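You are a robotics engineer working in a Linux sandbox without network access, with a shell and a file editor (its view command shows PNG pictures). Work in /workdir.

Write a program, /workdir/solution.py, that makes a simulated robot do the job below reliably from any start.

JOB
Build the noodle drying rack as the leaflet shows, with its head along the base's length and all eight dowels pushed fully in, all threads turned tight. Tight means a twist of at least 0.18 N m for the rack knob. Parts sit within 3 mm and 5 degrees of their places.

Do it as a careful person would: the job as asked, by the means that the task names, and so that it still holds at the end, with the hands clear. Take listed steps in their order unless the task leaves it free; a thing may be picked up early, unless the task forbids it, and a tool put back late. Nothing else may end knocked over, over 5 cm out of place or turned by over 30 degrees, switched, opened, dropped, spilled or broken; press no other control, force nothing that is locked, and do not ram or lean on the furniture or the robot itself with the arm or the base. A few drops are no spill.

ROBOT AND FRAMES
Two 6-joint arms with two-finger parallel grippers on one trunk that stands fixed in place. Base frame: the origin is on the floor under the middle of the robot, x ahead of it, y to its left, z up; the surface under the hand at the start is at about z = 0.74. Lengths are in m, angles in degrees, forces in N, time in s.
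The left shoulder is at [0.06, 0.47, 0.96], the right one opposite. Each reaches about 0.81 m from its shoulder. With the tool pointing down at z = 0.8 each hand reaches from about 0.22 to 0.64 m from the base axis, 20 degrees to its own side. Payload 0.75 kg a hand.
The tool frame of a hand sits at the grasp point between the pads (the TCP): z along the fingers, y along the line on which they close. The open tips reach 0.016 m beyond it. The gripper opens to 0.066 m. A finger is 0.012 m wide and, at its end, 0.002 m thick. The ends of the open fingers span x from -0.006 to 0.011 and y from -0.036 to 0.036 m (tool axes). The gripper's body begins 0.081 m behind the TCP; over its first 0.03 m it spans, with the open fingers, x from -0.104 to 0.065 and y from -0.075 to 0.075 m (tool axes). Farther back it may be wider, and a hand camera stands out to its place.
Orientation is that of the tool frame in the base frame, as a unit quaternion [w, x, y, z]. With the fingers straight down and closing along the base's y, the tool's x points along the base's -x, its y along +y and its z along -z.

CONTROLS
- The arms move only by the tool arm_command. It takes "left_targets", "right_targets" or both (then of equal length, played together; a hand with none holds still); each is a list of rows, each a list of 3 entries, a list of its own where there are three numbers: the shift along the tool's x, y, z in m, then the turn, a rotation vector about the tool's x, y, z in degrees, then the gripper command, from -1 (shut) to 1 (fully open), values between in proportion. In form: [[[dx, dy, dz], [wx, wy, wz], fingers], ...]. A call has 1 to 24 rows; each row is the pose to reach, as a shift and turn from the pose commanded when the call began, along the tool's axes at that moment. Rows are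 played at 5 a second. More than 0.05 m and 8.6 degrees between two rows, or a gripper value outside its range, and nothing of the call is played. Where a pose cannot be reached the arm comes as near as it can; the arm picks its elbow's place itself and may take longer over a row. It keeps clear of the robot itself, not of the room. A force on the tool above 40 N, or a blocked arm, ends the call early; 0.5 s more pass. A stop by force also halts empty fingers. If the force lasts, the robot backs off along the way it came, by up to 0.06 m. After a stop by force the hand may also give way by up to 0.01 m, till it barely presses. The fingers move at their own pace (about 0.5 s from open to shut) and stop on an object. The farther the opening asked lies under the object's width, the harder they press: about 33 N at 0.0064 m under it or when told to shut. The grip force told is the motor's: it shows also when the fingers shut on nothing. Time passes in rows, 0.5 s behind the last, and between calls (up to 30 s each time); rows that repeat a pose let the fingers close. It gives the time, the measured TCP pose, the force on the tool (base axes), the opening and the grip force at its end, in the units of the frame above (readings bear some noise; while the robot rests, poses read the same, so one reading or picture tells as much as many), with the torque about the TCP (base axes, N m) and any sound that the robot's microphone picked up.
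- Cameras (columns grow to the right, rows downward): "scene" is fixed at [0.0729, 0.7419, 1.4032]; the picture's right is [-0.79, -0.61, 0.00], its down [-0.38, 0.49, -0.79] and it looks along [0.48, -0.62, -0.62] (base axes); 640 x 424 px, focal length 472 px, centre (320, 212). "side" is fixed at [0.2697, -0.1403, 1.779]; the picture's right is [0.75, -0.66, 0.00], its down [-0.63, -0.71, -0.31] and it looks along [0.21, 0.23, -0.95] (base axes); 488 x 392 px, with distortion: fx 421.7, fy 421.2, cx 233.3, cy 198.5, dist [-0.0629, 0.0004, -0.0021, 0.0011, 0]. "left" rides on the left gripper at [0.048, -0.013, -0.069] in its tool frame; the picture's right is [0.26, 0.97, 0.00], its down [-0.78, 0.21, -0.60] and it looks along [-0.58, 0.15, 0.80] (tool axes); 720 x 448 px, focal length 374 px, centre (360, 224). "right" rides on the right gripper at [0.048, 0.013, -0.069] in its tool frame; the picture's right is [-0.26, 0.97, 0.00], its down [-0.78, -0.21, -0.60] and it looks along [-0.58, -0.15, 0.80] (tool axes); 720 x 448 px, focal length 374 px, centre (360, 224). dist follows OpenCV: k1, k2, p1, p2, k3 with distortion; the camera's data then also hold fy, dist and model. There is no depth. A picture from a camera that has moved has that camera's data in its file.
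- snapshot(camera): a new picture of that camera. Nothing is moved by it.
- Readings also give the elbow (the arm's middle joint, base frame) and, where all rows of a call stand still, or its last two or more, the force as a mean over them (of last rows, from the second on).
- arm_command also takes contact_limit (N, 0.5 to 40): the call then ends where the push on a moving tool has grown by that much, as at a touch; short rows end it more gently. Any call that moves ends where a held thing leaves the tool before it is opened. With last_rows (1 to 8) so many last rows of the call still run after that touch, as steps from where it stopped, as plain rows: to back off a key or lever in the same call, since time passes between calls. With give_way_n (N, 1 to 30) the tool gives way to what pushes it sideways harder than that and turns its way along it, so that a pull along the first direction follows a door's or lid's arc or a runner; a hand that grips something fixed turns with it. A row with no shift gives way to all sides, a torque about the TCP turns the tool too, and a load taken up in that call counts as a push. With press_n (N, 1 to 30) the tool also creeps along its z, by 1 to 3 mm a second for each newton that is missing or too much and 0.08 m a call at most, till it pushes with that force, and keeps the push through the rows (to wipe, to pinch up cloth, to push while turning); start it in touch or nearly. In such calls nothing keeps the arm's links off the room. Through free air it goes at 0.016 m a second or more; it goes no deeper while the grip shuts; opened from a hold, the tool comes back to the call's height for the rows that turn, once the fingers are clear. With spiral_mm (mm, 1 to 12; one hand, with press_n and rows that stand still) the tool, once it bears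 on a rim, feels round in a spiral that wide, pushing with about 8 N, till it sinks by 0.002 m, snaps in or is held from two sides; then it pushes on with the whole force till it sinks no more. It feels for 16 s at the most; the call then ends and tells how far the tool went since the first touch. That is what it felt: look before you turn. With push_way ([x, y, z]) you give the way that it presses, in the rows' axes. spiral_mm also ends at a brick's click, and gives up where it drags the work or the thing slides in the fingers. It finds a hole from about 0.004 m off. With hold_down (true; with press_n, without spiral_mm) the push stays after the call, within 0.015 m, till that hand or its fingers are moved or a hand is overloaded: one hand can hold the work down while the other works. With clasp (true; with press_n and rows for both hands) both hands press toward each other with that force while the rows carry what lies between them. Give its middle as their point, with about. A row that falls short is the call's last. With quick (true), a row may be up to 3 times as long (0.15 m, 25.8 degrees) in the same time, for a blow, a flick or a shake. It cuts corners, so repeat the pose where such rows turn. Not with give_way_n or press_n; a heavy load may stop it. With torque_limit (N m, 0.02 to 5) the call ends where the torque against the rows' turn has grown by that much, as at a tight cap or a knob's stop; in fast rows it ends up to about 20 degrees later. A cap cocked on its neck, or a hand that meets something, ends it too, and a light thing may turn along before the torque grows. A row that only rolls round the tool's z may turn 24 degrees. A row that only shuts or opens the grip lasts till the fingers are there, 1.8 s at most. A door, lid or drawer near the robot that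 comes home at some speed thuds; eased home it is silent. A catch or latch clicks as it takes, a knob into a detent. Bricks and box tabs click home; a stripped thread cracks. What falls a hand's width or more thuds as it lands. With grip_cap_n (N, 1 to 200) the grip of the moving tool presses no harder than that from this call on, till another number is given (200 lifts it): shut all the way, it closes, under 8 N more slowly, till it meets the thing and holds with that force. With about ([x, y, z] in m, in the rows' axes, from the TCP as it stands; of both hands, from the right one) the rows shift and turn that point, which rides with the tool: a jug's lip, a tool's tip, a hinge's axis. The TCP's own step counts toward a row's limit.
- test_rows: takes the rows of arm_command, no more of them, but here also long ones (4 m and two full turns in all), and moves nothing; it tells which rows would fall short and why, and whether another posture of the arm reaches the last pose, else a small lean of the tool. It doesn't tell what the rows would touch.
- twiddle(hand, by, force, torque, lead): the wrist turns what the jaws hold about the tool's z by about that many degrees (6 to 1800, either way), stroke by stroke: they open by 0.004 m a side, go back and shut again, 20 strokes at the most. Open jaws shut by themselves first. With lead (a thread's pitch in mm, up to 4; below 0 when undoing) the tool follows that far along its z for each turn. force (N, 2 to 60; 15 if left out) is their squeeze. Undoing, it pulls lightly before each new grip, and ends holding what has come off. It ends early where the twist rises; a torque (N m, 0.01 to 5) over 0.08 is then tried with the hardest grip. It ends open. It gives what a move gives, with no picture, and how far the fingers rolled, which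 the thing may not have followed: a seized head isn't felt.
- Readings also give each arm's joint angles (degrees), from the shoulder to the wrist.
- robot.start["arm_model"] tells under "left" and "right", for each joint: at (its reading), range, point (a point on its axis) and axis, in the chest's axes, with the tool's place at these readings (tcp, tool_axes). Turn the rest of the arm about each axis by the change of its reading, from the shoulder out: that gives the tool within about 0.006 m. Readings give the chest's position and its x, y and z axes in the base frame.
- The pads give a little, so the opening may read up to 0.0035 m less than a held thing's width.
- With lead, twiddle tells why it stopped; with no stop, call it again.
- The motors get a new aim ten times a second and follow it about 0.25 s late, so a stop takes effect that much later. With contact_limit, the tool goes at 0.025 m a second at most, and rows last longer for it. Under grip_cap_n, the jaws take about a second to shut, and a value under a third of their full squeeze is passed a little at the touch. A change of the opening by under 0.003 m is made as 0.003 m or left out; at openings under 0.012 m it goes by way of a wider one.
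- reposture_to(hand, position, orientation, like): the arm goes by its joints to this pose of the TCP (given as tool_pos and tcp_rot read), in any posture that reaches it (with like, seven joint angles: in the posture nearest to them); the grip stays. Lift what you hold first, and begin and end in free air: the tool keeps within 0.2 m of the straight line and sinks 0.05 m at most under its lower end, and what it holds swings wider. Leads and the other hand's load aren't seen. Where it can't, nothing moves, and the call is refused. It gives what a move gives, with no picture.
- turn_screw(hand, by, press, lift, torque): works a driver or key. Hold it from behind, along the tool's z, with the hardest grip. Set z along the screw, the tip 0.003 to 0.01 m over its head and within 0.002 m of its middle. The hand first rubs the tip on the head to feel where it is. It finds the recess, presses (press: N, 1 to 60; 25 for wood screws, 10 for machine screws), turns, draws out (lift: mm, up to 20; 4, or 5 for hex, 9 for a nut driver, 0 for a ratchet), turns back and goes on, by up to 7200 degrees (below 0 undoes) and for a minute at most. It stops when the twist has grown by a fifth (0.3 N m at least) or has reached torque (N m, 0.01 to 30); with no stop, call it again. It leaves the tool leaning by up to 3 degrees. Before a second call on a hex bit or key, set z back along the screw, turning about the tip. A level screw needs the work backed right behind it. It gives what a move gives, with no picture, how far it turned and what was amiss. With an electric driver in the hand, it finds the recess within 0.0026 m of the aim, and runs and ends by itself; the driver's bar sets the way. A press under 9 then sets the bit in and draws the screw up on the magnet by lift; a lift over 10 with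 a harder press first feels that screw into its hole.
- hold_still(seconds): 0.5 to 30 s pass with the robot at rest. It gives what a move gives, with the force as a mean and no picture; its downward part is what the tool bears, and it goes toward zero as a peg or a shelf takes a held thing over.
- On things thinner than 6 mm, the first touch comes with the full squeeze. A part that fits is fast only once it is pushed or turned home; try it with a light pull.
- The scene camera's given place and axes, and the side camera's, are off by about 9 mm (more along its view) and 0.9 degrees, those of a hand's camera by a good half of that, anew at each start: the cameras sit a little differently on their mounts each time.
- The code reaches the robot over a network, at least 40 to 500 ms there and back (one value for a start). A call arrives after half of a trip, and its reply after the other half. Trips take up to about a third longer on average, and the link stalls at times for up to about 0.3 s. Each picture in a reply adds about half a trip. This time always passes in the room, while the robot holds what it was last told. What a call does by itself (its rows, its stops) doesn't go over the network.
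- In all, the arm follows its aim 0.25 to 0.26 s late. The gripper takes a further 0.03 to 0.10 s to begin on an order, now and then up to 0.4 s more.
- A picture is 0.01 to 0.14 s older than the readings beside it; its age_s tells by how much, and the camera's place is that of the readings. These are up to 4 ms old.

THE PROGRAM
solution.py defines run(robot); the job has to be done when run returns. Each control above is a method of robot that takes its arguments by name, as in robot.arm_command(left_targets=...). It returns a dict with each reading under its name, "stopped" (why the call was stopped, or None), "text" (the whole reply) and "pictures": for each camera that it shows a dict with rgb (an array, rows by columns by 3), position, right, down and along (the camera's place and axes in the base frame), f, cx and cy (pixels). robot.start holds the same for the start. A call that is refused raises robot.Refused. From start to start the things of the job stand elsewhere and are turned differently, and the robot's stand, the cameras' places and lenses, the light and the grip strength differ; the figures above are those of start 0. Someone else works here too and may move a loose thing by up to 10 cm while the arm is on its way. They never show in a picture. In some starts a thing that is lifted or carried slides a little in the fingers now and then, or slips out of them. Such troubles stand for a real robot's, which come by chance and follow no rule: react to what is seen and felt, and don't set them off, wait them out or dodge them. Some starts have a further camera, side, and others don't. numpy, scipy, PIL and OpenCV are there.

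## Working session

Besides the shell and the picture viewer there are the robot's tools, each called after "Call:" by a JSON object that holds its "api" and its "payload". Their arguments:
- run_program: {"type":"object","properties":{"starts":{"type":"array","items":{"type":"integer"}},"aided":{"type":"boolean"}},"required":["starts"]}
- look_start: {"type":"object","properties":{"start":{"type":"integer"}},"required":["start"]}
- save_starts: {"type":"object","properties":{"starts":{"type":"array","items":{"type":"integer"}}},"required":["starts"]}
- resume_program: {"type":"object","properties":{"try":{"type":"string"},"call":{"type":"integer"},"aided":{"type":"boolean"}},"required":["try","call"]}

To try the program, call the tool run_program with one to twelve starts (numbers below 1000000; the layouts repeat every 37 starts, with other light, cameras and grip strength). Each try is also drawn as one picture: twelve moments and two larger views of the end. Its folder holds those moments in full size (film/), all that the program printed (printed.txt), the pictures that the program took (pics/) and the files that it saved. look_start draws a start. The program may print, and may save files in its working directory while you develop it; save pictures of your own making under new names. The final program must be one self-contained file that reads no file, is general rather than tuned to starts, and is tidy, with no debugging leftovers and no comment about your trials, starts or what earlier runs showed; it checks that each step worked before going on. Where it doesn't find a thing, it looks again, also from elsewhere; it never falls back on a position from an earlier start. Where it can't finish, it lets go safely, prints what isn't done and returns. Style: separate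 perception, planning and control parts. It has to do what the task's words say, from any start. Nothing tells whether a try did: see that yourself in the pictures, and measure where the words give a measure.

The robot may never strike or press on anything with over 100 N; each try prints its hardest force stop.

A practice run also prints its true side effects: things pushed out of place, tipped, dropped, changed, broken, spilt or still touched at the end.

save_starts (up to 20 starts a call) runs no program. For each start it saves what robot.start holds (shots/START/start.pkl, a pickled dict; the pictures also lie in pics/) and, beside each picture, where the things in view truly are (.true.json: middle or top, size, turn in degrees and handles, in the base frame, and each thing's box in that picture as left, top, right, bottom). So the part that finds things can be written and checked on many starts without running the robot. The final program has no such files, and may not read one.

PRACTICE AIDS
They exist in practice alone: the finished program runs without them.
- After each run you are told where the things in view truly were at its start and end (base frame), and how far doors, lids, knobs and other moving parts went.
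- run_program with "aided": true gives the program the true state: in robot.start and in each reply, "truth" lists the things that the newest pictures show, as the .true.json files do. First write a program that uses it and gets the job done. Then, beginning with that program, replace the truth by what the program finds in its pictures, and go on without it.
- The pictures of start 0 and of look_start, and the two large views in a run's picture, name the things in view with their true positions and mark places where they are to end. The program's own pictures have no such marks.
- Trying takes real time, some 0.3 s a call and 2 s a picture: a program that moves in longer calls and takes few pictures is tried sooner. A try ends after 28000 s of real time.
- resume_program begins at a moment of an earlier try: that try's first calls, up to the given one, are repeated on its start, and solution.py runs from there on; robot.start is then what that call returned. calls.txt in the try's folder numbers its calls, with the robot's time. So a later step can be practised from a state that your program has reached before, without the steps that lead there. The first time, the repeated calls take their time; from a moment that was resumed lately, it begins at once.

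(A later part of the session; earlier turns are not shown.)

```bash
cd /workdir/dev; ls; wc -l src/*.py; cat b.sh; cat cfg.txt; cat e3.py; cat devhead.py
```

```text
b.sh
cfg.txt
devhead.py
dl.py
dv.py
e1.py
e2.py
e3.py
e4.py
ed.py
layouts.pkl
lib0.py
mk.py
models0.py
mont.py
o1.txt
o2.txt
off.py
old
rp.py
src
sub.py
t1.py
t10.py
t11.py
t12.py
t13.py
t14.py
t15.py
t16.py
t17.py
t2.py
t20.py
t21.py
t22.py
t23.py
t24.py
t25.py
t26.py
t3.py
t4.py
t5.py
t6.py
t7.py
t8.py
t9.py
vis0.py
x0.pkl
   145 src/a_geometry.py
   337 src/b_models.py
   274 src/c_vision.py
   201 src/d_survey.py
   521 src/e_planning.py
   251 src/f_control.py
   470 src/g_job.py
  2199 total
cd /workdir/dev; cat src/*.py devhead.py $1 > ../solution.py
dict()
import os,sys,time,traceback
CFG=eval(open('/workdir/dev/cfg.txt').read())
SH={x.name:x for x in World.COUNTS}; TN={'base':'rack base','post':'rack post','head':'rack head','knob':'rack knob'}
CALL0=[0]; MEAS=[]
def n(): return CALL0[0]+len(LOG)
def wstate(W): return [(t.name,t.T,t.local,t.holder and t.holder.side,t in W.fitted and 1+W.fitted.index(t),t in W.lost) for t in W.things]
def tr(thing):
    r=LOG[-1][2].get('truth',[]) if LOG else []
    for _,_,r in LOG[::-1][:6]:
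        c=[x for x in r.get('truth',[]) if x['name']==TN.get(thing.name,thing.name)]
        if c:
            x=min(c,key=lambda x:norm(np.array(x['centre'])-thing.T[:3,3]))
            if norm(np.array(x['centre'])-thing.T[:3,3])<.025: return np.array(x['centre'])
_view=Camera.view
def view(self):
    v=_view(self); v.n=n(); v.tag=f'{n():04d}_{self.arm.side}'
    pickle.dump((cv2.imencode('.png',np.clip(v.rgb,0,255).astype(np.uint8))[1],v.f,v.centre,v.motors,self.arm.gap(),self.arm.side),open(f'view_{v.n}.pkl','wb')); return v
Camera.view=view
_measure=measure
def measure(world,views,things,hands=()):
    B=_measure(world,views,things,hands)
    pickle.dump((wstate(world),[(v.n,v.T) for v in views],[world.things.index(t) for t in things],[T for _,T in hands],{a.side:(a.offsets,a.mount,a.gap(),a.tool()) for a in world.arms}),open(f'meas_{n()}.pkl','wb'))
    out=[]
    for t,b in list(zip(things,B))[:2]:
        d=difference(b.T,t.T); out.append(f'{t.name} {b.matched}/{b.shown}x{sum(b.crosswise)}/{len(b.crosswise)} d={(d[:3]*1000).round(1)} {norm(d[3:]):.1f}deg')
    if len(things)==2 and tr(things[0]) is not None and tr(things[1]) is not None: out.append(f'relerr {(1000*(B[1].T[:3,3]-B[0].T[:3,3]-tr(things[1])+tr(things[0]))).round(1)}')
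    print(f'   [{n()}] measure',*out); return B
_command=command
def command(aims,**o):
    try: _command(aims,**o)
    except Stopped as e: print(f'   [{n()}] STOP',e); raise
def wrapm(cls,name,fmt):
    f=getattr(cls,name)
    def g(*a,**k):
        n0=n(); r=f(*a,**k); print(f'   [{n0}-{n()}] {name}',fmt(r,*a)); return r
    setattr(cls,name,g)
wrapm(Job,'take',lambda r,j,g:f'{g.thing.name} {g.arm.side} cost {g.cost:.1f} gap {g.arm.gap()}')
wrapm(Job,'advance',lambda r,j,p,s,short,*k:f'want {short*1000:.0f} got {np.array(s.offset(p.T))*1000}')
wrapm(Job,'inspect',lambda r,*a:r and np.array(r)*1000)
wrapm(Job,'set_aside',lambda r,j,t,*a:f'{t.name} {t.T[:3,3]}')
wrapm(Job,'slide',lambda r,j,g,w:f'{g.arm.side} {w[-1,:2,3]} {yaw_of(w[-1]):.0f} -> {j.world.one(BASE).T[:2,3]} {yaw_of(j.world.one(BASE).T):.0f}')
wrapm(Job,'present',lambda r,j,p,s,l:np.array(s.offset(p.T))*1000)
wrapm(Job,'check_dowel',lambda r,j,a,s:f'{r} {s.offset(s.part.T)[0]*1000:.1f}')
_fm=find_missing
def find_missing(world,views):
    _fm(world,views); print(f'   [{n()}] find_missing: still',{s.name:world.missing(s) for s in world.COUNTS if world.missing(s)})
    pickle.dump((wstate(world),[(v.n,v.T) for v in views],[],[],{a.side:(a.offsets,a.mount,a.gap(),a.tool()) for a in world.arms}),open(f'find_{n()}.pkl','wb'))
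_drag=drag
def drag(arm,tools):
    _drag(arm,tools); r=arm.link.call('snapshot',camera='scene'); print('   drag end',arm.short_of(tools[-1])*1000,[(x['name'],x['centre'],x['yaw'],x['tilt']) for x in r.get('truth',[]) if x['name'] in('rack base','rack post')])
_wig=wiggle
def wiggle(arm,r):
    z=arm.tool()[2,3]; _wig(arm,r); print(f'      wiggle {r} sank {1000*(z-arm.tool()[2,3]):.1f}')
_press=press_between
def press_between(a,b,way,*k):
    global command
    seq=[]; worst=np.zeros(3); c=command; T=[a.tool(),b.tool()]; R=np.array([way,np.cross(EZ,way),EZ])
    def cc(aims,**o):
        c(aims,**o)
        D=[R@difference(x.tool(),t)[:3]*1000 for x,t in zip((a,b),T)]; L=sys._getframe(1).f_locals; seq.append(f"{L['force']:.0f}:{D[0][0]-D[1][0]:.1f}"); worst[:]=np.maximum(worst,[norm(D[0][1:]),norm(D[1][1:]),abs(D[1][0])])
    command=cc
    try: _press(a,b,way,*k)
    finally: command=c
    print(f'   [{n()}] press {k[0]*1000:.1f} |',*seq,'| drift',worst.round(1))
_roll=Arm.roll
def roll(self,angle,**o):
    try: _roll(self,angle,**o)
    finally:
        if angle!=-150 and abs(self.motors()[5]-140)>1: print(f'      roll {angle:.1f} at {self.motors()[5]:.1f} gap {self.gap()}',LOG[-1][2].get(self.side+'_ft_torque'))
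Arm.roll=roll
_cal=calibrate
def calibrate(arms,S):
    r=_cal(arms,S); print('   calibrate',len(S),np.percentile(r,[50,90,100])); return r
def run(robot):
    first=0
    if CFG.get('resume') and robot.start['t']>0:
        st0,first,CALL0[0],arms,ws=pickle.load(open(CFG['resume'],'rb')); now=robot.start; robot.start={**now,**st0}
    else: st0={k:robot.start[k] for k in('arm_model','chest position')}
    J=Job(robot); W=J.world; A={a.side:a for a in J.arms}
    if first:
        for a,x in zip(J.arms,arms): a.offsets,a.mount,a.aim,a.trim,a.opening,J.cameras[a].casts,J.overviews[a]=x
        for name,T,local,h,fitted,lost in ws:
            t=Thing(SH[name],local); t.holder=A.get(h); W.things.append(t); W.fitted+=[t]*(fitted>0); t.k=fitted; W.lost+=[t]*lost
        W.fitted.sort(key=lambda t:t.k)
    if first>7:
        global plan_dowels
        _pd=plan_dowels; h=W.one(HEAD); side='left' if (inv(h.T)@[t for t in W.fitted if t.shape is DOWEL][0].T)[1,3]>0 else 'right'
        plan_dowels=lambda w,seats:(side not in seats[0].sides,None) if len(seats)==8 else _pd(w,seats)
    steps=J.steps; t0=time.time()
    def logged():
        for i,(name,step) in enumerate(steps()):
            if i<first: continue
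            pickle.dump((st0,i,n(),[(a.offsets,a.mount,a.aim,a.trim,a.opening,J.cameras[a].casts,J.overviews[a]) for a in J.arms],wstate(W)),open(f'state_{i}.pkl','wb'))
            if i>CFG.get('last',99): return
            print(f'== {i} {name} call {n()} t={J.arms[0].link.readings["t"]} real {time.time()-t0:.0f}')
            yield name,step
    J.steps=logged
    try: J.run()
    except Exception: print(traceback.format_exc()); say('CRASH')
    pickle.dump((st0,LOG),open('log.pkl','wb'))
    say(f'calls {n()} real {time.time()-t0:.0f}',*[l.strip()[:90]+' |' for l in open('out.txt') if l[0] not in ' ='][-8:])
# ---- development only
import pickle
np.set_printoptions(precision=2,suppress=True,linewidth=200)
LOG=[]
_call=Link.call
def _logged(self,name,**a):
    r=_call(self,name,**a)
    LOG.append((name,a,{k:v for k,v in r.items() if k!='pictures'}))
    odd=[l for l in r.get('text','').split('\n') if any(w in l.lower() for w in('sound','thud','crack','click','heard','slid','left the'))]
    if odd: print('   TEXT',len(LOG),odd)
    return r
Link.call=_logged
def truth(link,name):
    for _,_,r in LOG[::-1]+[(0,0,link.robot.start)]:
        if 'truth' in r:
            t=[x for x in r['truth'] if x['name']==name]
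            if t: return t
def brief(r):
    keep=[l for l in r['text'].split('\n') if not any(l.startswith(k) for k in('t:','left_','right_','chest','left joints','right joints','truth'))]
    return f"t={r.get('t')} stopped={r['stopped']} "+' | '.join(keep)[:400]
import builtins
_out=open('out.txt','w')
def say(*a): builtins.print(*a)
def print(*a,**k): builtins.print(*a,file=_out,flush=True)
```

```bash
cd /workdir/dev; cat src/g_job.py
```

```text
# ================================================================================ the job

class Job:
    """The steps of the leaflet. Each can be taken up again after a trouble."""
    MIDDLE = np.array([0.5, 0.0, TABLE_Z + 0.02])
    SIDE_PLACES = ((0.37, 0.2), (0.38, 0.38), (0.57, 0.36), (0.58, 0.2))

    def __init__(self, robot):
        link = Link(robot)
        self.arms = [Arm(link, side) for side in ('left', 'right')]
        self.cameras = {arm: Camera(arm) for arm in self.arms}
        self.world = World(self.arms)
        self.overviews = {arm: [] for arm in self.arms}
        self.doubted = []

    # ---------------------------------------------------------------- getting about

    def travel(self, arm, goal):
        self.check_holds()
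        if not self.world.held(arm):
            arm.opening = FULL_GAP
        clearance = Clearance(arm, self.world, max(arm.opening, arm.gap()))
        arm.follow(plan_route(arm, clearance, goal), pause=2)

    def go(self, arm, tool):
        self.travel(arm, arm.solve(tool, np.zeros(6)))

    def park(self, arm):
        if np.abs(arm.joints() - park_posture(arm)).max() > 6:
            self.travel(arm, park_posture(arm))

    def park_all(self):
        for arm in sorted(self.arms, key=lambda arm: -arm.tool()[2, 3]):
            self.park(arm)

    def check_holds(self):
        for arm in self.arms:
            thing = self.world.held(arm)
            if thing and not arm.grips(GRIPS[thing.shape].width):
                self.world.lose(thing)
                raise Trouble(f'the {thing.name} slipped out of the {arm.side} hand')

    # ---------------------------------------------------------------- looking

    def look_over(self, arm, centre, count):
        """Views of a point of the table from postures that have not been used yet."""
        self.park(self.world.other(arm))
        views = []
        for q in plan_overviews(arm, self.world, np.array(centre), count, self.overviews[arm]):
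            self.overviews[arm].append(q)
            self.travel(arm, q)
            views.append(self.cameras[arm].view())
        return views

    def look_to_the_side(self, arm):
        side = np.sign(arm.kin.shoulder[1])
        return [view for x, y in self.SIDE_PLACES for view in self.look_over(arm, (x, side * y, TABLE_Z), 1)]

    def find_base(self):
        for arm in self.arms * 3:
            for view in self.look_over(arm, self.MIDDLE, 1):
                for _, T in likely_poses([view], BASE, count=1, least=0.55):
                    return T
        raise Trouble('the base is not to be seen')

    def survey(self):
        """Calibrates the arms and their cameras on the base, and finds all the things."""
        world = self.world
        world.things, world.fitted, world.lost = [], [], []
        for arm in self.arms:
            arm.anchor()
        self.park_all()
        centre, central, views = self.find_base()[:3, 3], [], []
        for arm in self.arms:
            central += self.look_over(arm, centre, 6)
            views += self.look_to_the_side(arm)
        views += central
        rough = [found for view in central for found in likely_poses([view], BASE, count=1)]
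        for _, T in sorted(rough, key=lambda found: -found[0])[:3]:
            base = Thing(BASE, T)
            calibrate_on(world, central, [base], 0.02, 3)
            if calibrate_on(world, central, [base], 0.003, 0.5):
                break
        else:
            raise Trouble('the pictures of the base do not agree')
        for view in views:
            view.relocate()
        world.place(BASE, base.T)
        world.fitted.append(world.one(BASE))
        find_missing(world, views)
        calibrate_on(world, views, world.all(BASE, HEAD, POST), 0.002, 0.3)

    def find_all(self):
        """Looks for what is missing: first where it was last, then all over the table."""
        world = self.world
        free = [arm for arm in self.arms if not world.held(arm)]
        for wide in (False, False, True, True):
            views = []
            for place in {tuple(thing.T[:2, 3].round(1)) for thing in world.lost}:
                arm = min(free, key=lambda arm: norm(arm.kin.shoulder[:2] - place))
                views += self.look_over(arm, (*place, TABLE_Z), 2)
            for arm in free if wide and world.keep_out() else ():
                views += self.look_over(arm, self.MIDDLE, 2) + self.look_to_the_side(arm)
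            if views:
                find_missing(world, views)
        if world.keep_out():
            raise Trouble('not to be seen: ' + ', '.join(shape.name for shape in world.COUNTS if world.missing(shape)))

    def watch(self, arm, centre, subjects, across, count=1):
        """Close views of things around a point, each from a direction across those before."""
        views = []
        for _ in range(count):
            q, sight = plan_close_view(arm, self.world, centre, subjects, across)
            self.travel(arm, q)
            views.append(self.cameras[arm].view())
            across = [*across, sight]
        return views

    def locate(self, views, things, hands=()):
        """Updates things from close views. The first must show, or it counts as lost."""
        bodies = measure(self.world, views, things, hands)
        if not bodies[0].confirmed():
            self.world.lose(things[0])
            raise Trouble(f'the {things[0].name} is not where it was')
        for thing, body in list(zip(things, bodies))[::-1]:
            if body.confirmed():
                self.world.move(thing, body.T)
        return bodies

    # ---------------------------------------------------------------- taking and putting down

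    def close_on(self, grasp, grip):
        arm, thing = grasp.arm, grasp.thing
        self.park(self.world.other(arm))
        self.go(arm, backed(thing.T @ grasp.turn @ grasp.hold, STAND_OFF))
        for _ in range(3):
            self.locate([self.cameras[arm].view()], company(self.world, thing))
            tool = thing.T @ grasp.turn @ grasp.hold
            if norm(arm.short_of(backed(tool, STAND_OFF))) < 0.008:
                break
            arm.glide(backed(tool, STAND_OFF))
        try:
            self.pinch(arm, tool, grip, thing)
        except Trouble:
            self.world.lose(thing)
            raise

    def pinch(self, arm, tool, grip, thing):
        """Moves the opened fingers in, to a tool pose, and shuts them on a thing."""
        try:
            arm.opening = grip.opening
            arm.settle(backed(tool, 0.03), 0.0012, loose=tool[:3, 2])
            self.check_unmoved(arm, thing)
            arm.settle(tool, 0.001, 0.006)
            self.check_unmoved(arm, thing)
            arm.set_opening(0)
            if not arm.grips(grip.width):
                raise Trouble(f'the fingers did not close on the {thing.name}')
        except Trouble:
            self.withdraw(arm, grip.opening)
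            raise

    def check_unmoved(self, arm, thing):
        """A loose thing may be moved while the hand comes. These views are poor, so they raise
        a doubt about each thing only once."""
        if thing in self.world.loose(thing.shape) and thing not in self.doubted:
            if not measure(self.world, [self.cameras[arm].view()], [thing])[0].unmoved():
                self.doubted.append(thing)
                raise Trouble(f'the {thing.name} seems to have been moved')

    def take(self, grasp):
        self.close_on(grasp, GRIPS[grasp.thing.shape])
        grasp.thing.holder, grasp.thing.local = grasp.arm, inv(grasp.hold)
        grasp.arm.glide(shifted(grasp.arm.tool(), LIFT), 0.012)
        self.check_holds()

    def withdraw(self, arm, opening):
        arm.relax()
        arm.set_opening(opening)
        self.draw_back(arm)

    @staticmethod
    def draw_back(arm):
        for distance in (0.06, 0.04, 0.02):
            with suppress(NoPlan):
                return arm.glide(backed(arm.tool(), distance), 0.012)

    def let_go(self, thing):
        arm = thing.holder
        thing.hand_over(None)
        self.withdraw(arm, GRIPS[thing.shape].opening)

    def set_aside(self, thing, seat=None, reserved=()):
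        """Puts a thing on a free spot of the table from which it can be taken to its seat."""
        grasp, spot = plan_spot(self.world, thing, seat, reserved)
        arm = grasp.arm
        if not thing.holder:
            self.take(grasp)
        self.park(self.world.other(arm))
        self.go(arm, shifted(spot, LIFT) @ inv(thing.local))
        arm.settle(shifted(spot, 0.012 * EZ) @ inv(thing.local), 0.002)
        arm.glide(shifted(spot, -0.003 * EZ) @ inv(thing.local), 0.003, in_touch=True)
        self.check_holds()
        self.let_go(thing)
        thing.T = levelled(thing.T, MIDDLE_HEIGHT[thing.shape])

    def fetch(self, part, seat):
        """Gets a part into a hand so that it can be fitted."""
        try:
            grasp = plan_turn(self.world, part, seat) if part.holder else plan_grasp(self.world, part, seat)
        except NoPlan:
            self.set_aside(part, seat)
            grasp = plan_grasp(self.world, part, seat)
        if not part.holder:
            self.take(grasp)

    # ---------------------------------------------------------------- fitting

    def present(self, part, seat, looks):
        """Holds a part before its seat and measures both."""
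        world, arm = self.world, part.holder
        part.local = part.local @ inv(plan_turn(world, part, seat))
        self.go(arm, seat.place(seat.hover) @ inv(part.local))
        end = seat.leading_end(seat.hover)
        across = [seat.way] + [unit(end - apply(arm.tool(), arm.mount[:3, 3]))] * (looks == 1)
        views = self.watch(world.other(arm), end + 0.015 * seat.way, [part, seat.parent], across, looks)
        views.insert(0, self.cameras[arm].view())
        self.check_holds()
        body = self.locate(views, [seat.parent, part], arm.hand())[1]
        if not body.confirmed():
            if part in self.doubted:
                self.set_aside(part, seat)
                world.lose(part)
            self.doubted.append(part)
            raise Trouble(f'the {part.name} is not seen well in the hand')

    def line_up(self, part, seat):
        part.holder.settle(seat.aim(seat.hover) @ inv(part.local), 0.002)
        part.holder.settle(seat.aim(seat.depth + 0.004) @ inv(part.local), step=0.005, loose=seat.way)

    def advance(self, part, seat, short, wiggles=()):
        """Moves a part in till it is so far short of home, and wiggles it where it catches."""
        part.holder.glide(seat.aim(short) @ inv(part.local), 0.003, in_touch=True)
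        for radius in wiggles:
            self.check_holds()
            if seat.offset(part.T)[0] > max(short, 0) + 0.0025:
                wiggle(part.holder, radius)
        self.check_holds()

    def back_out(self, part, seat):
        seat.misses += 1
        part.holder.glide(seat.place(seat.hover) @ inv(part.local), 0.004, in_touch=True)

    def inspect(self, seat, part, views):
        """How far the part is short of home and off its way, by the pictures."""
        parent, body = measure(self.world, views, [seat.parent, part])
        if parent.confirmed():
            self.world.move(seat.parent, parent.T)
        if not body.confirmed():
            return None
        part.T = body.T
        return seat.offset(part.T)

    def fit_part(self, seat):
        """Fits the post, the head or the knob, which all slide into place."""
        part = self.world.one(seat.shape)
        self.fetch(part, seat)
        arm = part.holder
        self.present(part, seat, 2)
        slack = max(0.003, seat.depth / 4)
        try:
            self.line_up(part, seat)
            for short, enough in ((seat.depth - 0.007, seat.depth - 0.004), (-0.003, slack)):
                self.advance(part, seat, short, (0.002, 0.004, 0.006))
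                if seat.offset(part.T)[0] > enough:
                    raise Trouble(f'the {part.name} did not go in')
        except Trouble:
            if part.holder:
                self.back_out(part, seat)
            raise
        self.let_go(part)
        offset = self.inspect(seat, part, [self.cameras[arm].view() for arm in (self.world.other(arm), arm)])
        if offset is None:
            self.world.lose(part)
        if offset is None or offset[0] > slack or offset[1] > 0.007:
            raise Trouble(f'the {part.name} is not in its place')
        part.T = seat.place()
        self.world.fitted.append(part)

    def bring_within_reach(self):
        """Slides the base, by its post, to where the arms can do the rest."""
        world, base = self.world, self.world.one(BASE)
        for slides_made in range(6):
            base.T = nearest_turn(base.T, HALF_TURNS, np.eye(4))
            world.one(POST).T = base.T @ POST_ON_BASE
            way, in_the_way = plan_station(world, 1.5 + 0.7 * slides_made)
            if way is None:
                return
            head = Thing(HEAD, way[-1] @ POST_ON_BASE @ HEAD_ON_POST)
            seats = {HEAD: head_seat(Thing(POST, way[-1] @ POST_ON_BASE)), KNOB: knob_seat(head)}
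            for part in in_the_way:
                with suppress(NoPlan):
                    self.set_aside(part, seats[part.shape], [Thing(BASE, T) for T in way[::2]])
            grasp, way = plan_slide(world, way)
            if not grasp:
                raise NoPlan('no hand can slide the base')
            self.slide(grasp, way)
        raise Trouble('the base does not get to its place')

    def slide(self, grasp, way):
        arm, base = grasp.arm, self.world.one(BASE)
        self.close_on(grasp, POST_AS_HANDLE)
        hold = inv(base.T) @ arm.tool()
        tools = way @ POST_ON_BASE @ grasp.turn @ grasp.hold
        tools = shifted(tools, (arm.tool()[2, 3] - tools[0, 2, 3]) * EZ)
        try:
            drag(arm, tools)
        finally:
            self.world.move(base, levelled(arm.tool() @ inv(hold), MIDDLE_HEIGHT[BASE]))
            self.withdraw(arm, FULL_GAP)
        self.park(arm)
        self.locate(self.look_over(arm, base.T[:3, 3], 2), company(self.world, base))
        self.world.move(base, levelled(base.T, MIDDLE_HEIGHT[BASE]))

    def tighten(self):
        world, head, knob = self.world, self.world.one(HEAD), self.world.one(KNOB)
        arm = min(self.arms, key=lambda arm: twisting_cost(arm, head.T))
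        self.park(world.other(arm))
        self.go(arm, before_knob(arm, head.T))
        self.locate([self.cameras[arm].view()], [head, knob])
        arm.opening = GRIPS[KNOB].opening
        try:
            arm.settle(backed(over_knob(arm, head.T, 8), 0.03), 0.0015)
            arm.settle(over_knob(arm, head.T), 0.0008, 0.006)
            twist_tight(arm, GRIPS[KNOB].opening - 0.005)
        finally:
            arm.set_opening(GRIPS[KNOB].opening)
            arm.roll(0)
            arm.glide(before_knob(arm, head.T), 0.008)
        knob.T = shifted(knob.T, -THREAD_TRAVEL * EZ)

    def back_up(self, backer, seat):
        """Sets a hand's fingertips against the head, opposite a seat."""
        choice = plan_backing(self.world, backer, seat)
        self.go(backer, shifted(backed(backing_poses(seat)[choice], 0.04), 0.02 * seat.way))
        head, = measure(self.world, [self.cameras[backer].view()], [seat.parent], self.world.other(backer).hand())
        if not head.confirmed():
            raise Trouble(f'the {backer.side} hand does not see the head')
        tool = head.T @ inv(seat.parent.T) @ backing_poses(seat)[choice]
        backer.opening = BACKING_OPENING
        backer.settle(shifted(tool, 0.007 * seat.way), 0.002)
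        backer.settle(tool, 0.001, 0.003)

    def push_in(self, arm, dowel, seat):
        """Pushes a dowel home, with the other hand holding against it. If the dowel sticks in its
        hole, the hand lets go; if not, it draws the dowel back."""
        backer, grip, stuck_at = self.world.other(arm), GRIPS[DOWEL], seat.depth - 0.008
        self.back_up(backer, seat)
        backing = backer.tool()

        def short():
            return seat.offset(dowel.T)[0] - backer.short_of(backing) @ seat.way

        try:
            if seat.part:
                self.go(arm, backed(dowel.T @ grip.holds[0], 0.05))
                self.doubted.append(dowel)
                self.pinch(arm, dowel.T @ grip.holds[0], grip, dowel)
                dowel.hand_over(arm)
            with suppress(Trouble):
                if not seat.part:
                    self.line_up(dowel, seat)
                    self.advance(dowel, seat, seat.depth - 0.005)
                press_between(arm, backer, seat.way, short(), short() - stuck_at)
            if not dowel.holder:
                raise Trouble('the dowel slipped out of the hand')
            if not seat.part and short() > stuck_at:
                self.back_out(dowel, seat)
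                raise Trouble('the dowel missed its hole')
            dowel.hand_over(None)
            dowel.T, seat.part = seat.place(), dowel
            arm.set_opening(grip.opening)
        finally:
            backer.glide(shifted(backer.tool(), 0.015 * seat.way + 0.04 * EZ), 0.01)
        self.draw_back(arm)

    def check_dowel(self, arm, seat):
        """Tells whether the dowel that sticks in a seat is fully in."""
        world, dowel, across = self.world, seat.part, [seat.way] * 3
        self.park(world.other(arm))
        for _ in range(3):
            views = self.watch(arm, seat.place(0.025)[:3, 3], [dowel, seat.parent], across)
            self.locate(views, [seat.parent])
            short = stand_out(world, views, seat, dowel)
            if short is not None:
                dowel.T = seat.place(max(short, 0))
                return short < 0.0012
            across.append(unit(dowel.T[:3, 3] - views[0].T[:3, 3]))
        seat.part = None
        world.lose(dowel)
        raise Trouble('the dowel does not stick in its hole')

    def fit_dowel(self, seat, later_seats):
        world = self.world
        arm = next(arm for arm in self.arms if arm.side in seat.sides)
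        if not seat.part:
            held = [dowel for dowel in world.all(DOWEL) if dowel.holder]
            dowel = held[0] if held else plan_dowels(world, [seat, *later_seats])[1]
            self.fetch(dowel, seat)
            self.present(dowel, seat, 1)
            self.push_in(arm, dowel, seat)
        if not self.check_dowel(arm, seat):
            self.push_in(arm, seat.part, seat)
            if not self.check_dowel(arm, seat):
                raise Trouble('the dowel is not fully in')
        world.fitted.append(seat.part)

    # ---------------------------------------------------------------- the order of work

    def steps(self):
        world = self.world
        yield 'looking over the table', self.survey
        yield 'finding all parts', self.find_all
        seat = post_seat(world.one(BASE))
        yield 'the post into the base', lambda: self.fit_part(seat)
        yield 'the base within reach', self.bring_within_reach
        seat = head_seat(world.one(POST))
        yield 'the head onto the post', lambda: self.fit_part(seat)
        seat = knob_seat(world.one(HEAD))
        yield 'the knob onto the stud', lambda: self.fit_part(seat)
        yield 'the knob tight', self.tighten
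        orders = [[dowel_seat(world.one(HEAD), face, along) for face, along in product(faces, HOLES_ALONG_HEAD)]
                  for faces in ((1, -1), (-1, 1))]
        seats = min(orders, key=lambda seats: plan_dowels(world, seats)[0])
        while seats:
            seat = seats.pop(0)
            yield seat.name, lambda: self.fit_dowel(seat, seats)
        yield 'the hands clear', self.park_all

    def give_up(self):
        """Puts down what the hands hold and takes them out of the way."""
        for arm in self.arms * 2:
            with suppress(Trouble):
                self.check_holds()
                if self.world.held(arm):
                    self.set_aside(self.world.held(arm))
                self.park(arm)

    def run(self):
        for name, step in self.steps():
            for _ in range(7):
                with suppress(Trouble):
                    self.check_holds()
                try:
                    if self.world.lost:
                        self.find_all()
                    step()
                    break
                except Trouble as trouble:
                    print(f'{name}: {trouble}')
            else:
                self.give_up()
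                print(f'Not done: {name} and all that follows it.')
                return
        print('The rack is built.')


def run(robot):
    Job(robot).run()
```

```bash
cd /workdir/dev; cat src/f_control.py
```

```text
# ================================================================================ control

class Stopped(Trouble):
    """The robot ended a move early."""


class Link:
    """Passes calls to the robot and keeps its latest readings."""

    def __init__(self, robot):
        self.robot, self.readings = robot, robot.start

    def call(self, name, **arguments):
        try:
            reply = getattr(self.robot, name)(**arguments)
        except self.robot.Refused as refusal:
            raise Trouble(f'the robot refused {name}: {refusal}') from refusal
        if 'left_tool_pos' in reply:
            self.readings = reply
        return reply


class Arm:
    """One arm. Joint angles and poses are the calibrated ones, unless they are called motor
    angles or aims."""
    STIFFNESS = np.array([2.55, 4.0, 5.5, 1.45, 2.7, 0.165])

    def __init__(self, link, side):
        self.link, self.side = link, side
        self.kin = Kinematics(link.robot.start, side)
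        self.offsets, self.mount = np.zeros(6), CAMERA_MOUNT[side]
        self.opening, self.aim, self.trim = FULL_GAP, None, np.zeros(6)

    def reading(self, name):
        return self.link.readings[f'{self.side}_{name}']

    def motors(self):
        told = np.array(self.reading('joint angles'))[Kinematics.USED]
        w, x, y, z = self.reading('tcp_rot')
        fine = self.kin.inverse(pose(Rotation.from_quat([x, y, z, w]).as_matrix(), self.reading('tool_pos')), told)
        return fine if np.abs(fine - told).max() < 1 else told

    def joints(self):
        return self.motors() + self.offsets

    def tool(self):
        return self.kin.forward(self.joints())

    def gap(self):
        return self.reading('finger_gap')

    def hand(self):
        return [(hand_shape(self.gap()), self.tool())]

    def grips(self, width):
        return width - 0.0065 < self.gap() < width + 0.003

    def picture(self):
        return self.link.call('snapshot', camera=self.side)['pictures'][self.side]

    def solve(self, T, near=None):
        q = self.kin.inverse(T, self.joints() if near is None else near)
        if self.kin.room(q - self.offsets) < -2:
            raise NoPlan(f'the {self.side} arm cannot reach a pose that it needs')
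        return q

    def aim_for(self, q, way=0, force=np.zeros(3)):
        """The aim that brings the soft joints to q against sag and friction, moving each the
        given way (-1 to 1), with the TCP exerting a force."""
        overhang = self.kin.overhang(q)
        sag = np.array([0, -0.13 - 1.52 * overhang, -0.34, 0, 0, 0]) + self.trim
        friction = np.array([0.155, 0.48 + 0.76 * overhang, 0.38, 0.18, 0.17, 0.14])
        torques = np.degrees(self.kin.jacobian(q)[:, :3] @ force)
        return q - self.offsets + sag + way * friction + torques / self.STIFFNESS

    def anchor(self):
        """Rows count from the commanded pose, which no reading tells: this sets it."""
        aim = self.aim_for(self.joints())
        T = self.kin.forward(aim)
        x, y, z, w = Rotation.from_matrix(T[:3, :3]).as_quat().tolist()
        self.link.call('reposture_to', hand=self.side, position=T[:3, 3].tolist(), orientation=[w, x, y, z],
                       like=np.insert(aim, 2, 0).tolist())
        self.aim = aim

    def spaced(self, aims):
        """The aims, with more between them where a row would be too long."""
        out, last = [], self.aim
        for aim in aims:
            for count in range(1, 200):
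                steps = np.linspace(last, aim, count + 1)
                d = difference(self.kin.forward(steps[1:]), self.kin.forward(steps[:-1]))
                only_roll = np.abs(aim - last)[:5].max() < 1e-6
                turn = np.abs(aim - last).max() / count / 22 if only_roll else max(
                    norm(d[:, 3:]).max() / 8, np.abs(aim - last).max() / count / 12)
                if norm(d[:, :3]).max() < 0.042 and turn < 1:
                    break
            out += list(steps[1:])
            last = aim
        return out

    def rows(self, aims):
        steps = inv(self.kin.forward(self.aim)) @ self.kin.forward(aims)
        fingers = float(np.clip(2 * self.opening / FULL_GAP - 1, -1, 1))
        return [[D[:3, 3].tolist(), rotvec(D[:3, :3]).tolist(), fingers] for D in steps]

    def send(self, aims, **options):
        aims = self.spaced(aims)
        for i in range(0, len(aims), 24):
            command({self: aims[i:i + 24]}, **options)

    def follow(self, path, in_touch=False, pause=0, force=np.zeros(3)):
        """Moves through joint angles, then eases the aim so that the joints rest at the last.
        In free air, what the joints fall short trims later aims."""
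        before = last = self.joints()
        way, aims = np.zeros(6), []
        for q in path:
            moved = np.abs(q - last) > 0.03
            way, last = np.where(moved, np.sign(q - last), way), np.where(moved, q, last)
            aims += [self.aim_for(q, way, force)] * (1 + pause)
        self.send(aims + [aims[-1]] * (3 - pause) + [self.aim_for(path[-1], 0.3 * way, force)])
        short = path[-1] - self.joints()
        if not in_touch and np.abs(short).max() < 2.5:
            gain = 0.4 + 0.03 * min(np.abs(path[-1] - before).max(), 10)
            self.trim = np.clip(self.trim + gain * np.clip(short, -0.8, 0.8) * np.abs(way), -1.5, 1.5)

    def straight(self, T, step=0.02):
        """Joint angles along the straight way to a pose."""
        q, here = self.joints(), self.tool()
        d = difference(T, here)
        count = int(max(norm(d[:3]) / step, norm(d[3:]) / min(6, 300 * step))) + 1
        path = []
        for i in range(count):
            q = self.solve(nudged(here, d * (i + 1) / count), q)
            path.append(q)
        return path

    def glide(self, T, step=0.02, in_touch=False):
        self.follow(self.straight(T, step), in_touch)

    def short_of(self, T):
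        return T[:3, 3] - self.tool()[:3, 3]

    def settle(self, T, tolerance=0.0006, step=0.01, loose=np.zeros(3)):
        """Goes to a pose and corrects till it is there; along `loose` it may be further off."""
        for attempt in range(9):
            d = difference(T, self.tool())
            miss = d[:3] - 0.7 * (d[:3] @ loose) * loose
            if max(norm(miss), norm(d[3:]) / 1000) < tolerance * (1 + 0.08 * attempt):
                return
            self.glide(T, step)
        if norm(self.short_of(T)) > 0.003 + tolerance:
            raise Trouble(f'the {self.side} hand does not get to its place')

    def relax(self):
        """Stops pressing on whatever the hand touches."""
        aim = self.aim_for(self.joints())
        self.send([(self.aim + aim) / 2, aim, aim])

    def set_opening(self, opening):
        self.opening = opening
        self.send([self.aim] * 3)

    def roll(self, angle, **options):
        """Turns the last joint alone."""
        self.send([np.r_[self.aim[:5], angle]] * 3, **options)


def command(aims, **options):
    """Plays lists of aims, one for each arm given."""
    link = next(iter(aims)).link
    reply = link.call('arm_command', **{f'{arm.side}_targets': arm.rows(aims[arm]) for arm in aims}, **options)
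    for arm in aims:
        arm.aim = aims[arm][-1]
    if reply['stopped']:
        for arm in aims:
            arm.anchor()
        raise Stopped(f"a move was stopped: {reply['stopped']}")


def drag(arm, tools):
    """Takes something that rubs on the table through tool poses. The hand presses it down a
    little and makes up for the lag as it goes."""
    path, lag = [arm.joints()], np.zeros(6)
    for tool in tools[1:]:
        path.append(arm.solve(tool, path[-1]))
    for stretch in np.array_split(path[1:], len(path) // 5 + 1) + [np.array(path[-1:])]:
        arm.follow(stretch + lag, in_touch=True, pause=1, force=-3 * EZ)
        lag = np.clip(lag + 0.7 * (stretch[-1] - arm.joints()), -2.5, 2.5)


def wiggle(arm, radius):
    """Presses down lightly and circles, so that a part that has caught on a rim slides in."""
    here = arm.tool()
    circles = [nudged(here, np.r_[radius * spin(2, angle)[:, 0], 0, 0, 600 * radius * np.sin(np.radians(angle / 2))])
               for angle in range(0, 721, 60)]
    arm.follow([arm.solve(T) for T in (*circles, here)], in_touch=True, force=-6 * EZ)


def press_between(pusher, backer, way, travel, entry):
    """One hand pushes along `way` by about `travel`, till it meets a firm stop, while the other
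    holds against it. The force rises in small steps, equal on both sides, and each hand is steered
    to stay on its line. Unless a moderate force gains the `entry` part of the travel, the hands
    give up."""
    arms, signs = (pusher, backer), (1, -1)
    starts = [arm.tool() for arm in arms]
    steering, force, balance, closed, stalls = np.zeros((2, 6)), 0.0, 0.0, 0.0, 0

    def aims(share):
        goals = [arm.solve(T) for arm, T in zip(arms, (shifted(starts[0], closed * way), starts[1]))]
        ahead = np.clip(20 * (pusher.solve(shifted(pusher.tool(), 0.002 * way)) - pusher.joints()), -1, 1)
        return [arm.aim_for(q, share * ahead * (sign > 0), share * (sign * force - balance) * way) + share * steer
                for arm, q, sign, steer in zip(arms, goals, signs, steering)]

    for _ in range(40):
        shorts = np.array([difference(start, arm.tool()) for arm, start in zip(arms, starts)])
        along = shorts[:, :3] @ way
        gained, closed = along[1] - along[0] - closed, along[1] - along[0]
        stalls = stalls + 1 if gained < 0.0005 else 0
        at_stop = stalls >= 2 and force >= (15 if closed > travel - 0.003 else 24)
        if at_stop or closed > travel + 0.008 or stalls and force >= 12 and closed < entry:
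            break
        if gained < 0.0015:
            force = min(force + 3, 24)
        balance -= 200 * (along[1] + gained / 2)
        shorts[:, :3] -= np.outer(along, way)
        steering += [0.5 * np.linalg.lstsq(arm.kin.jacobian(arm.joints()).T, short, 1e-6)[0]
                     for arm, short in zip(arms, shorts)]
        steering = np.clip(steering, -1.5, 1.5)
        command({arm: [(arm.aim + aim) / 2, aim, aim] for arm, aim in zip(arms, aims(1))})
    command(dict(zip(arms, zip(*[aims(share) for share in (0.8, 0.6, 0.4, 0.2, 0, 0)]))))


def twist_tight(arm, opening):
    """Turns what lies between the fingers clockwise, stroke by stroke, till it resists a twist of
    about 0.3 N m. The wrist's lag behind its aim tells the twist."""
    lag = 0.33 / Arm.STIFFNESS[5]
    for _ in range(20):
        arm.set_opening(opening)
        arm.roll(-150)
        arm.set_opening(0)
        try:
            arm.roll(140, torque_limit=0.2)
        except Stopped:
            while arm.motors()[5] < 160:
                before = arm.motors()[5]
                arm.roll(before + 1.3 * lag)
                if arm.aim[5] - arm.motors()[5] > lag:
                    arm.roll(arm.motors()[5])
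                    return
    raise Trouble('the knob does not get tight')
```

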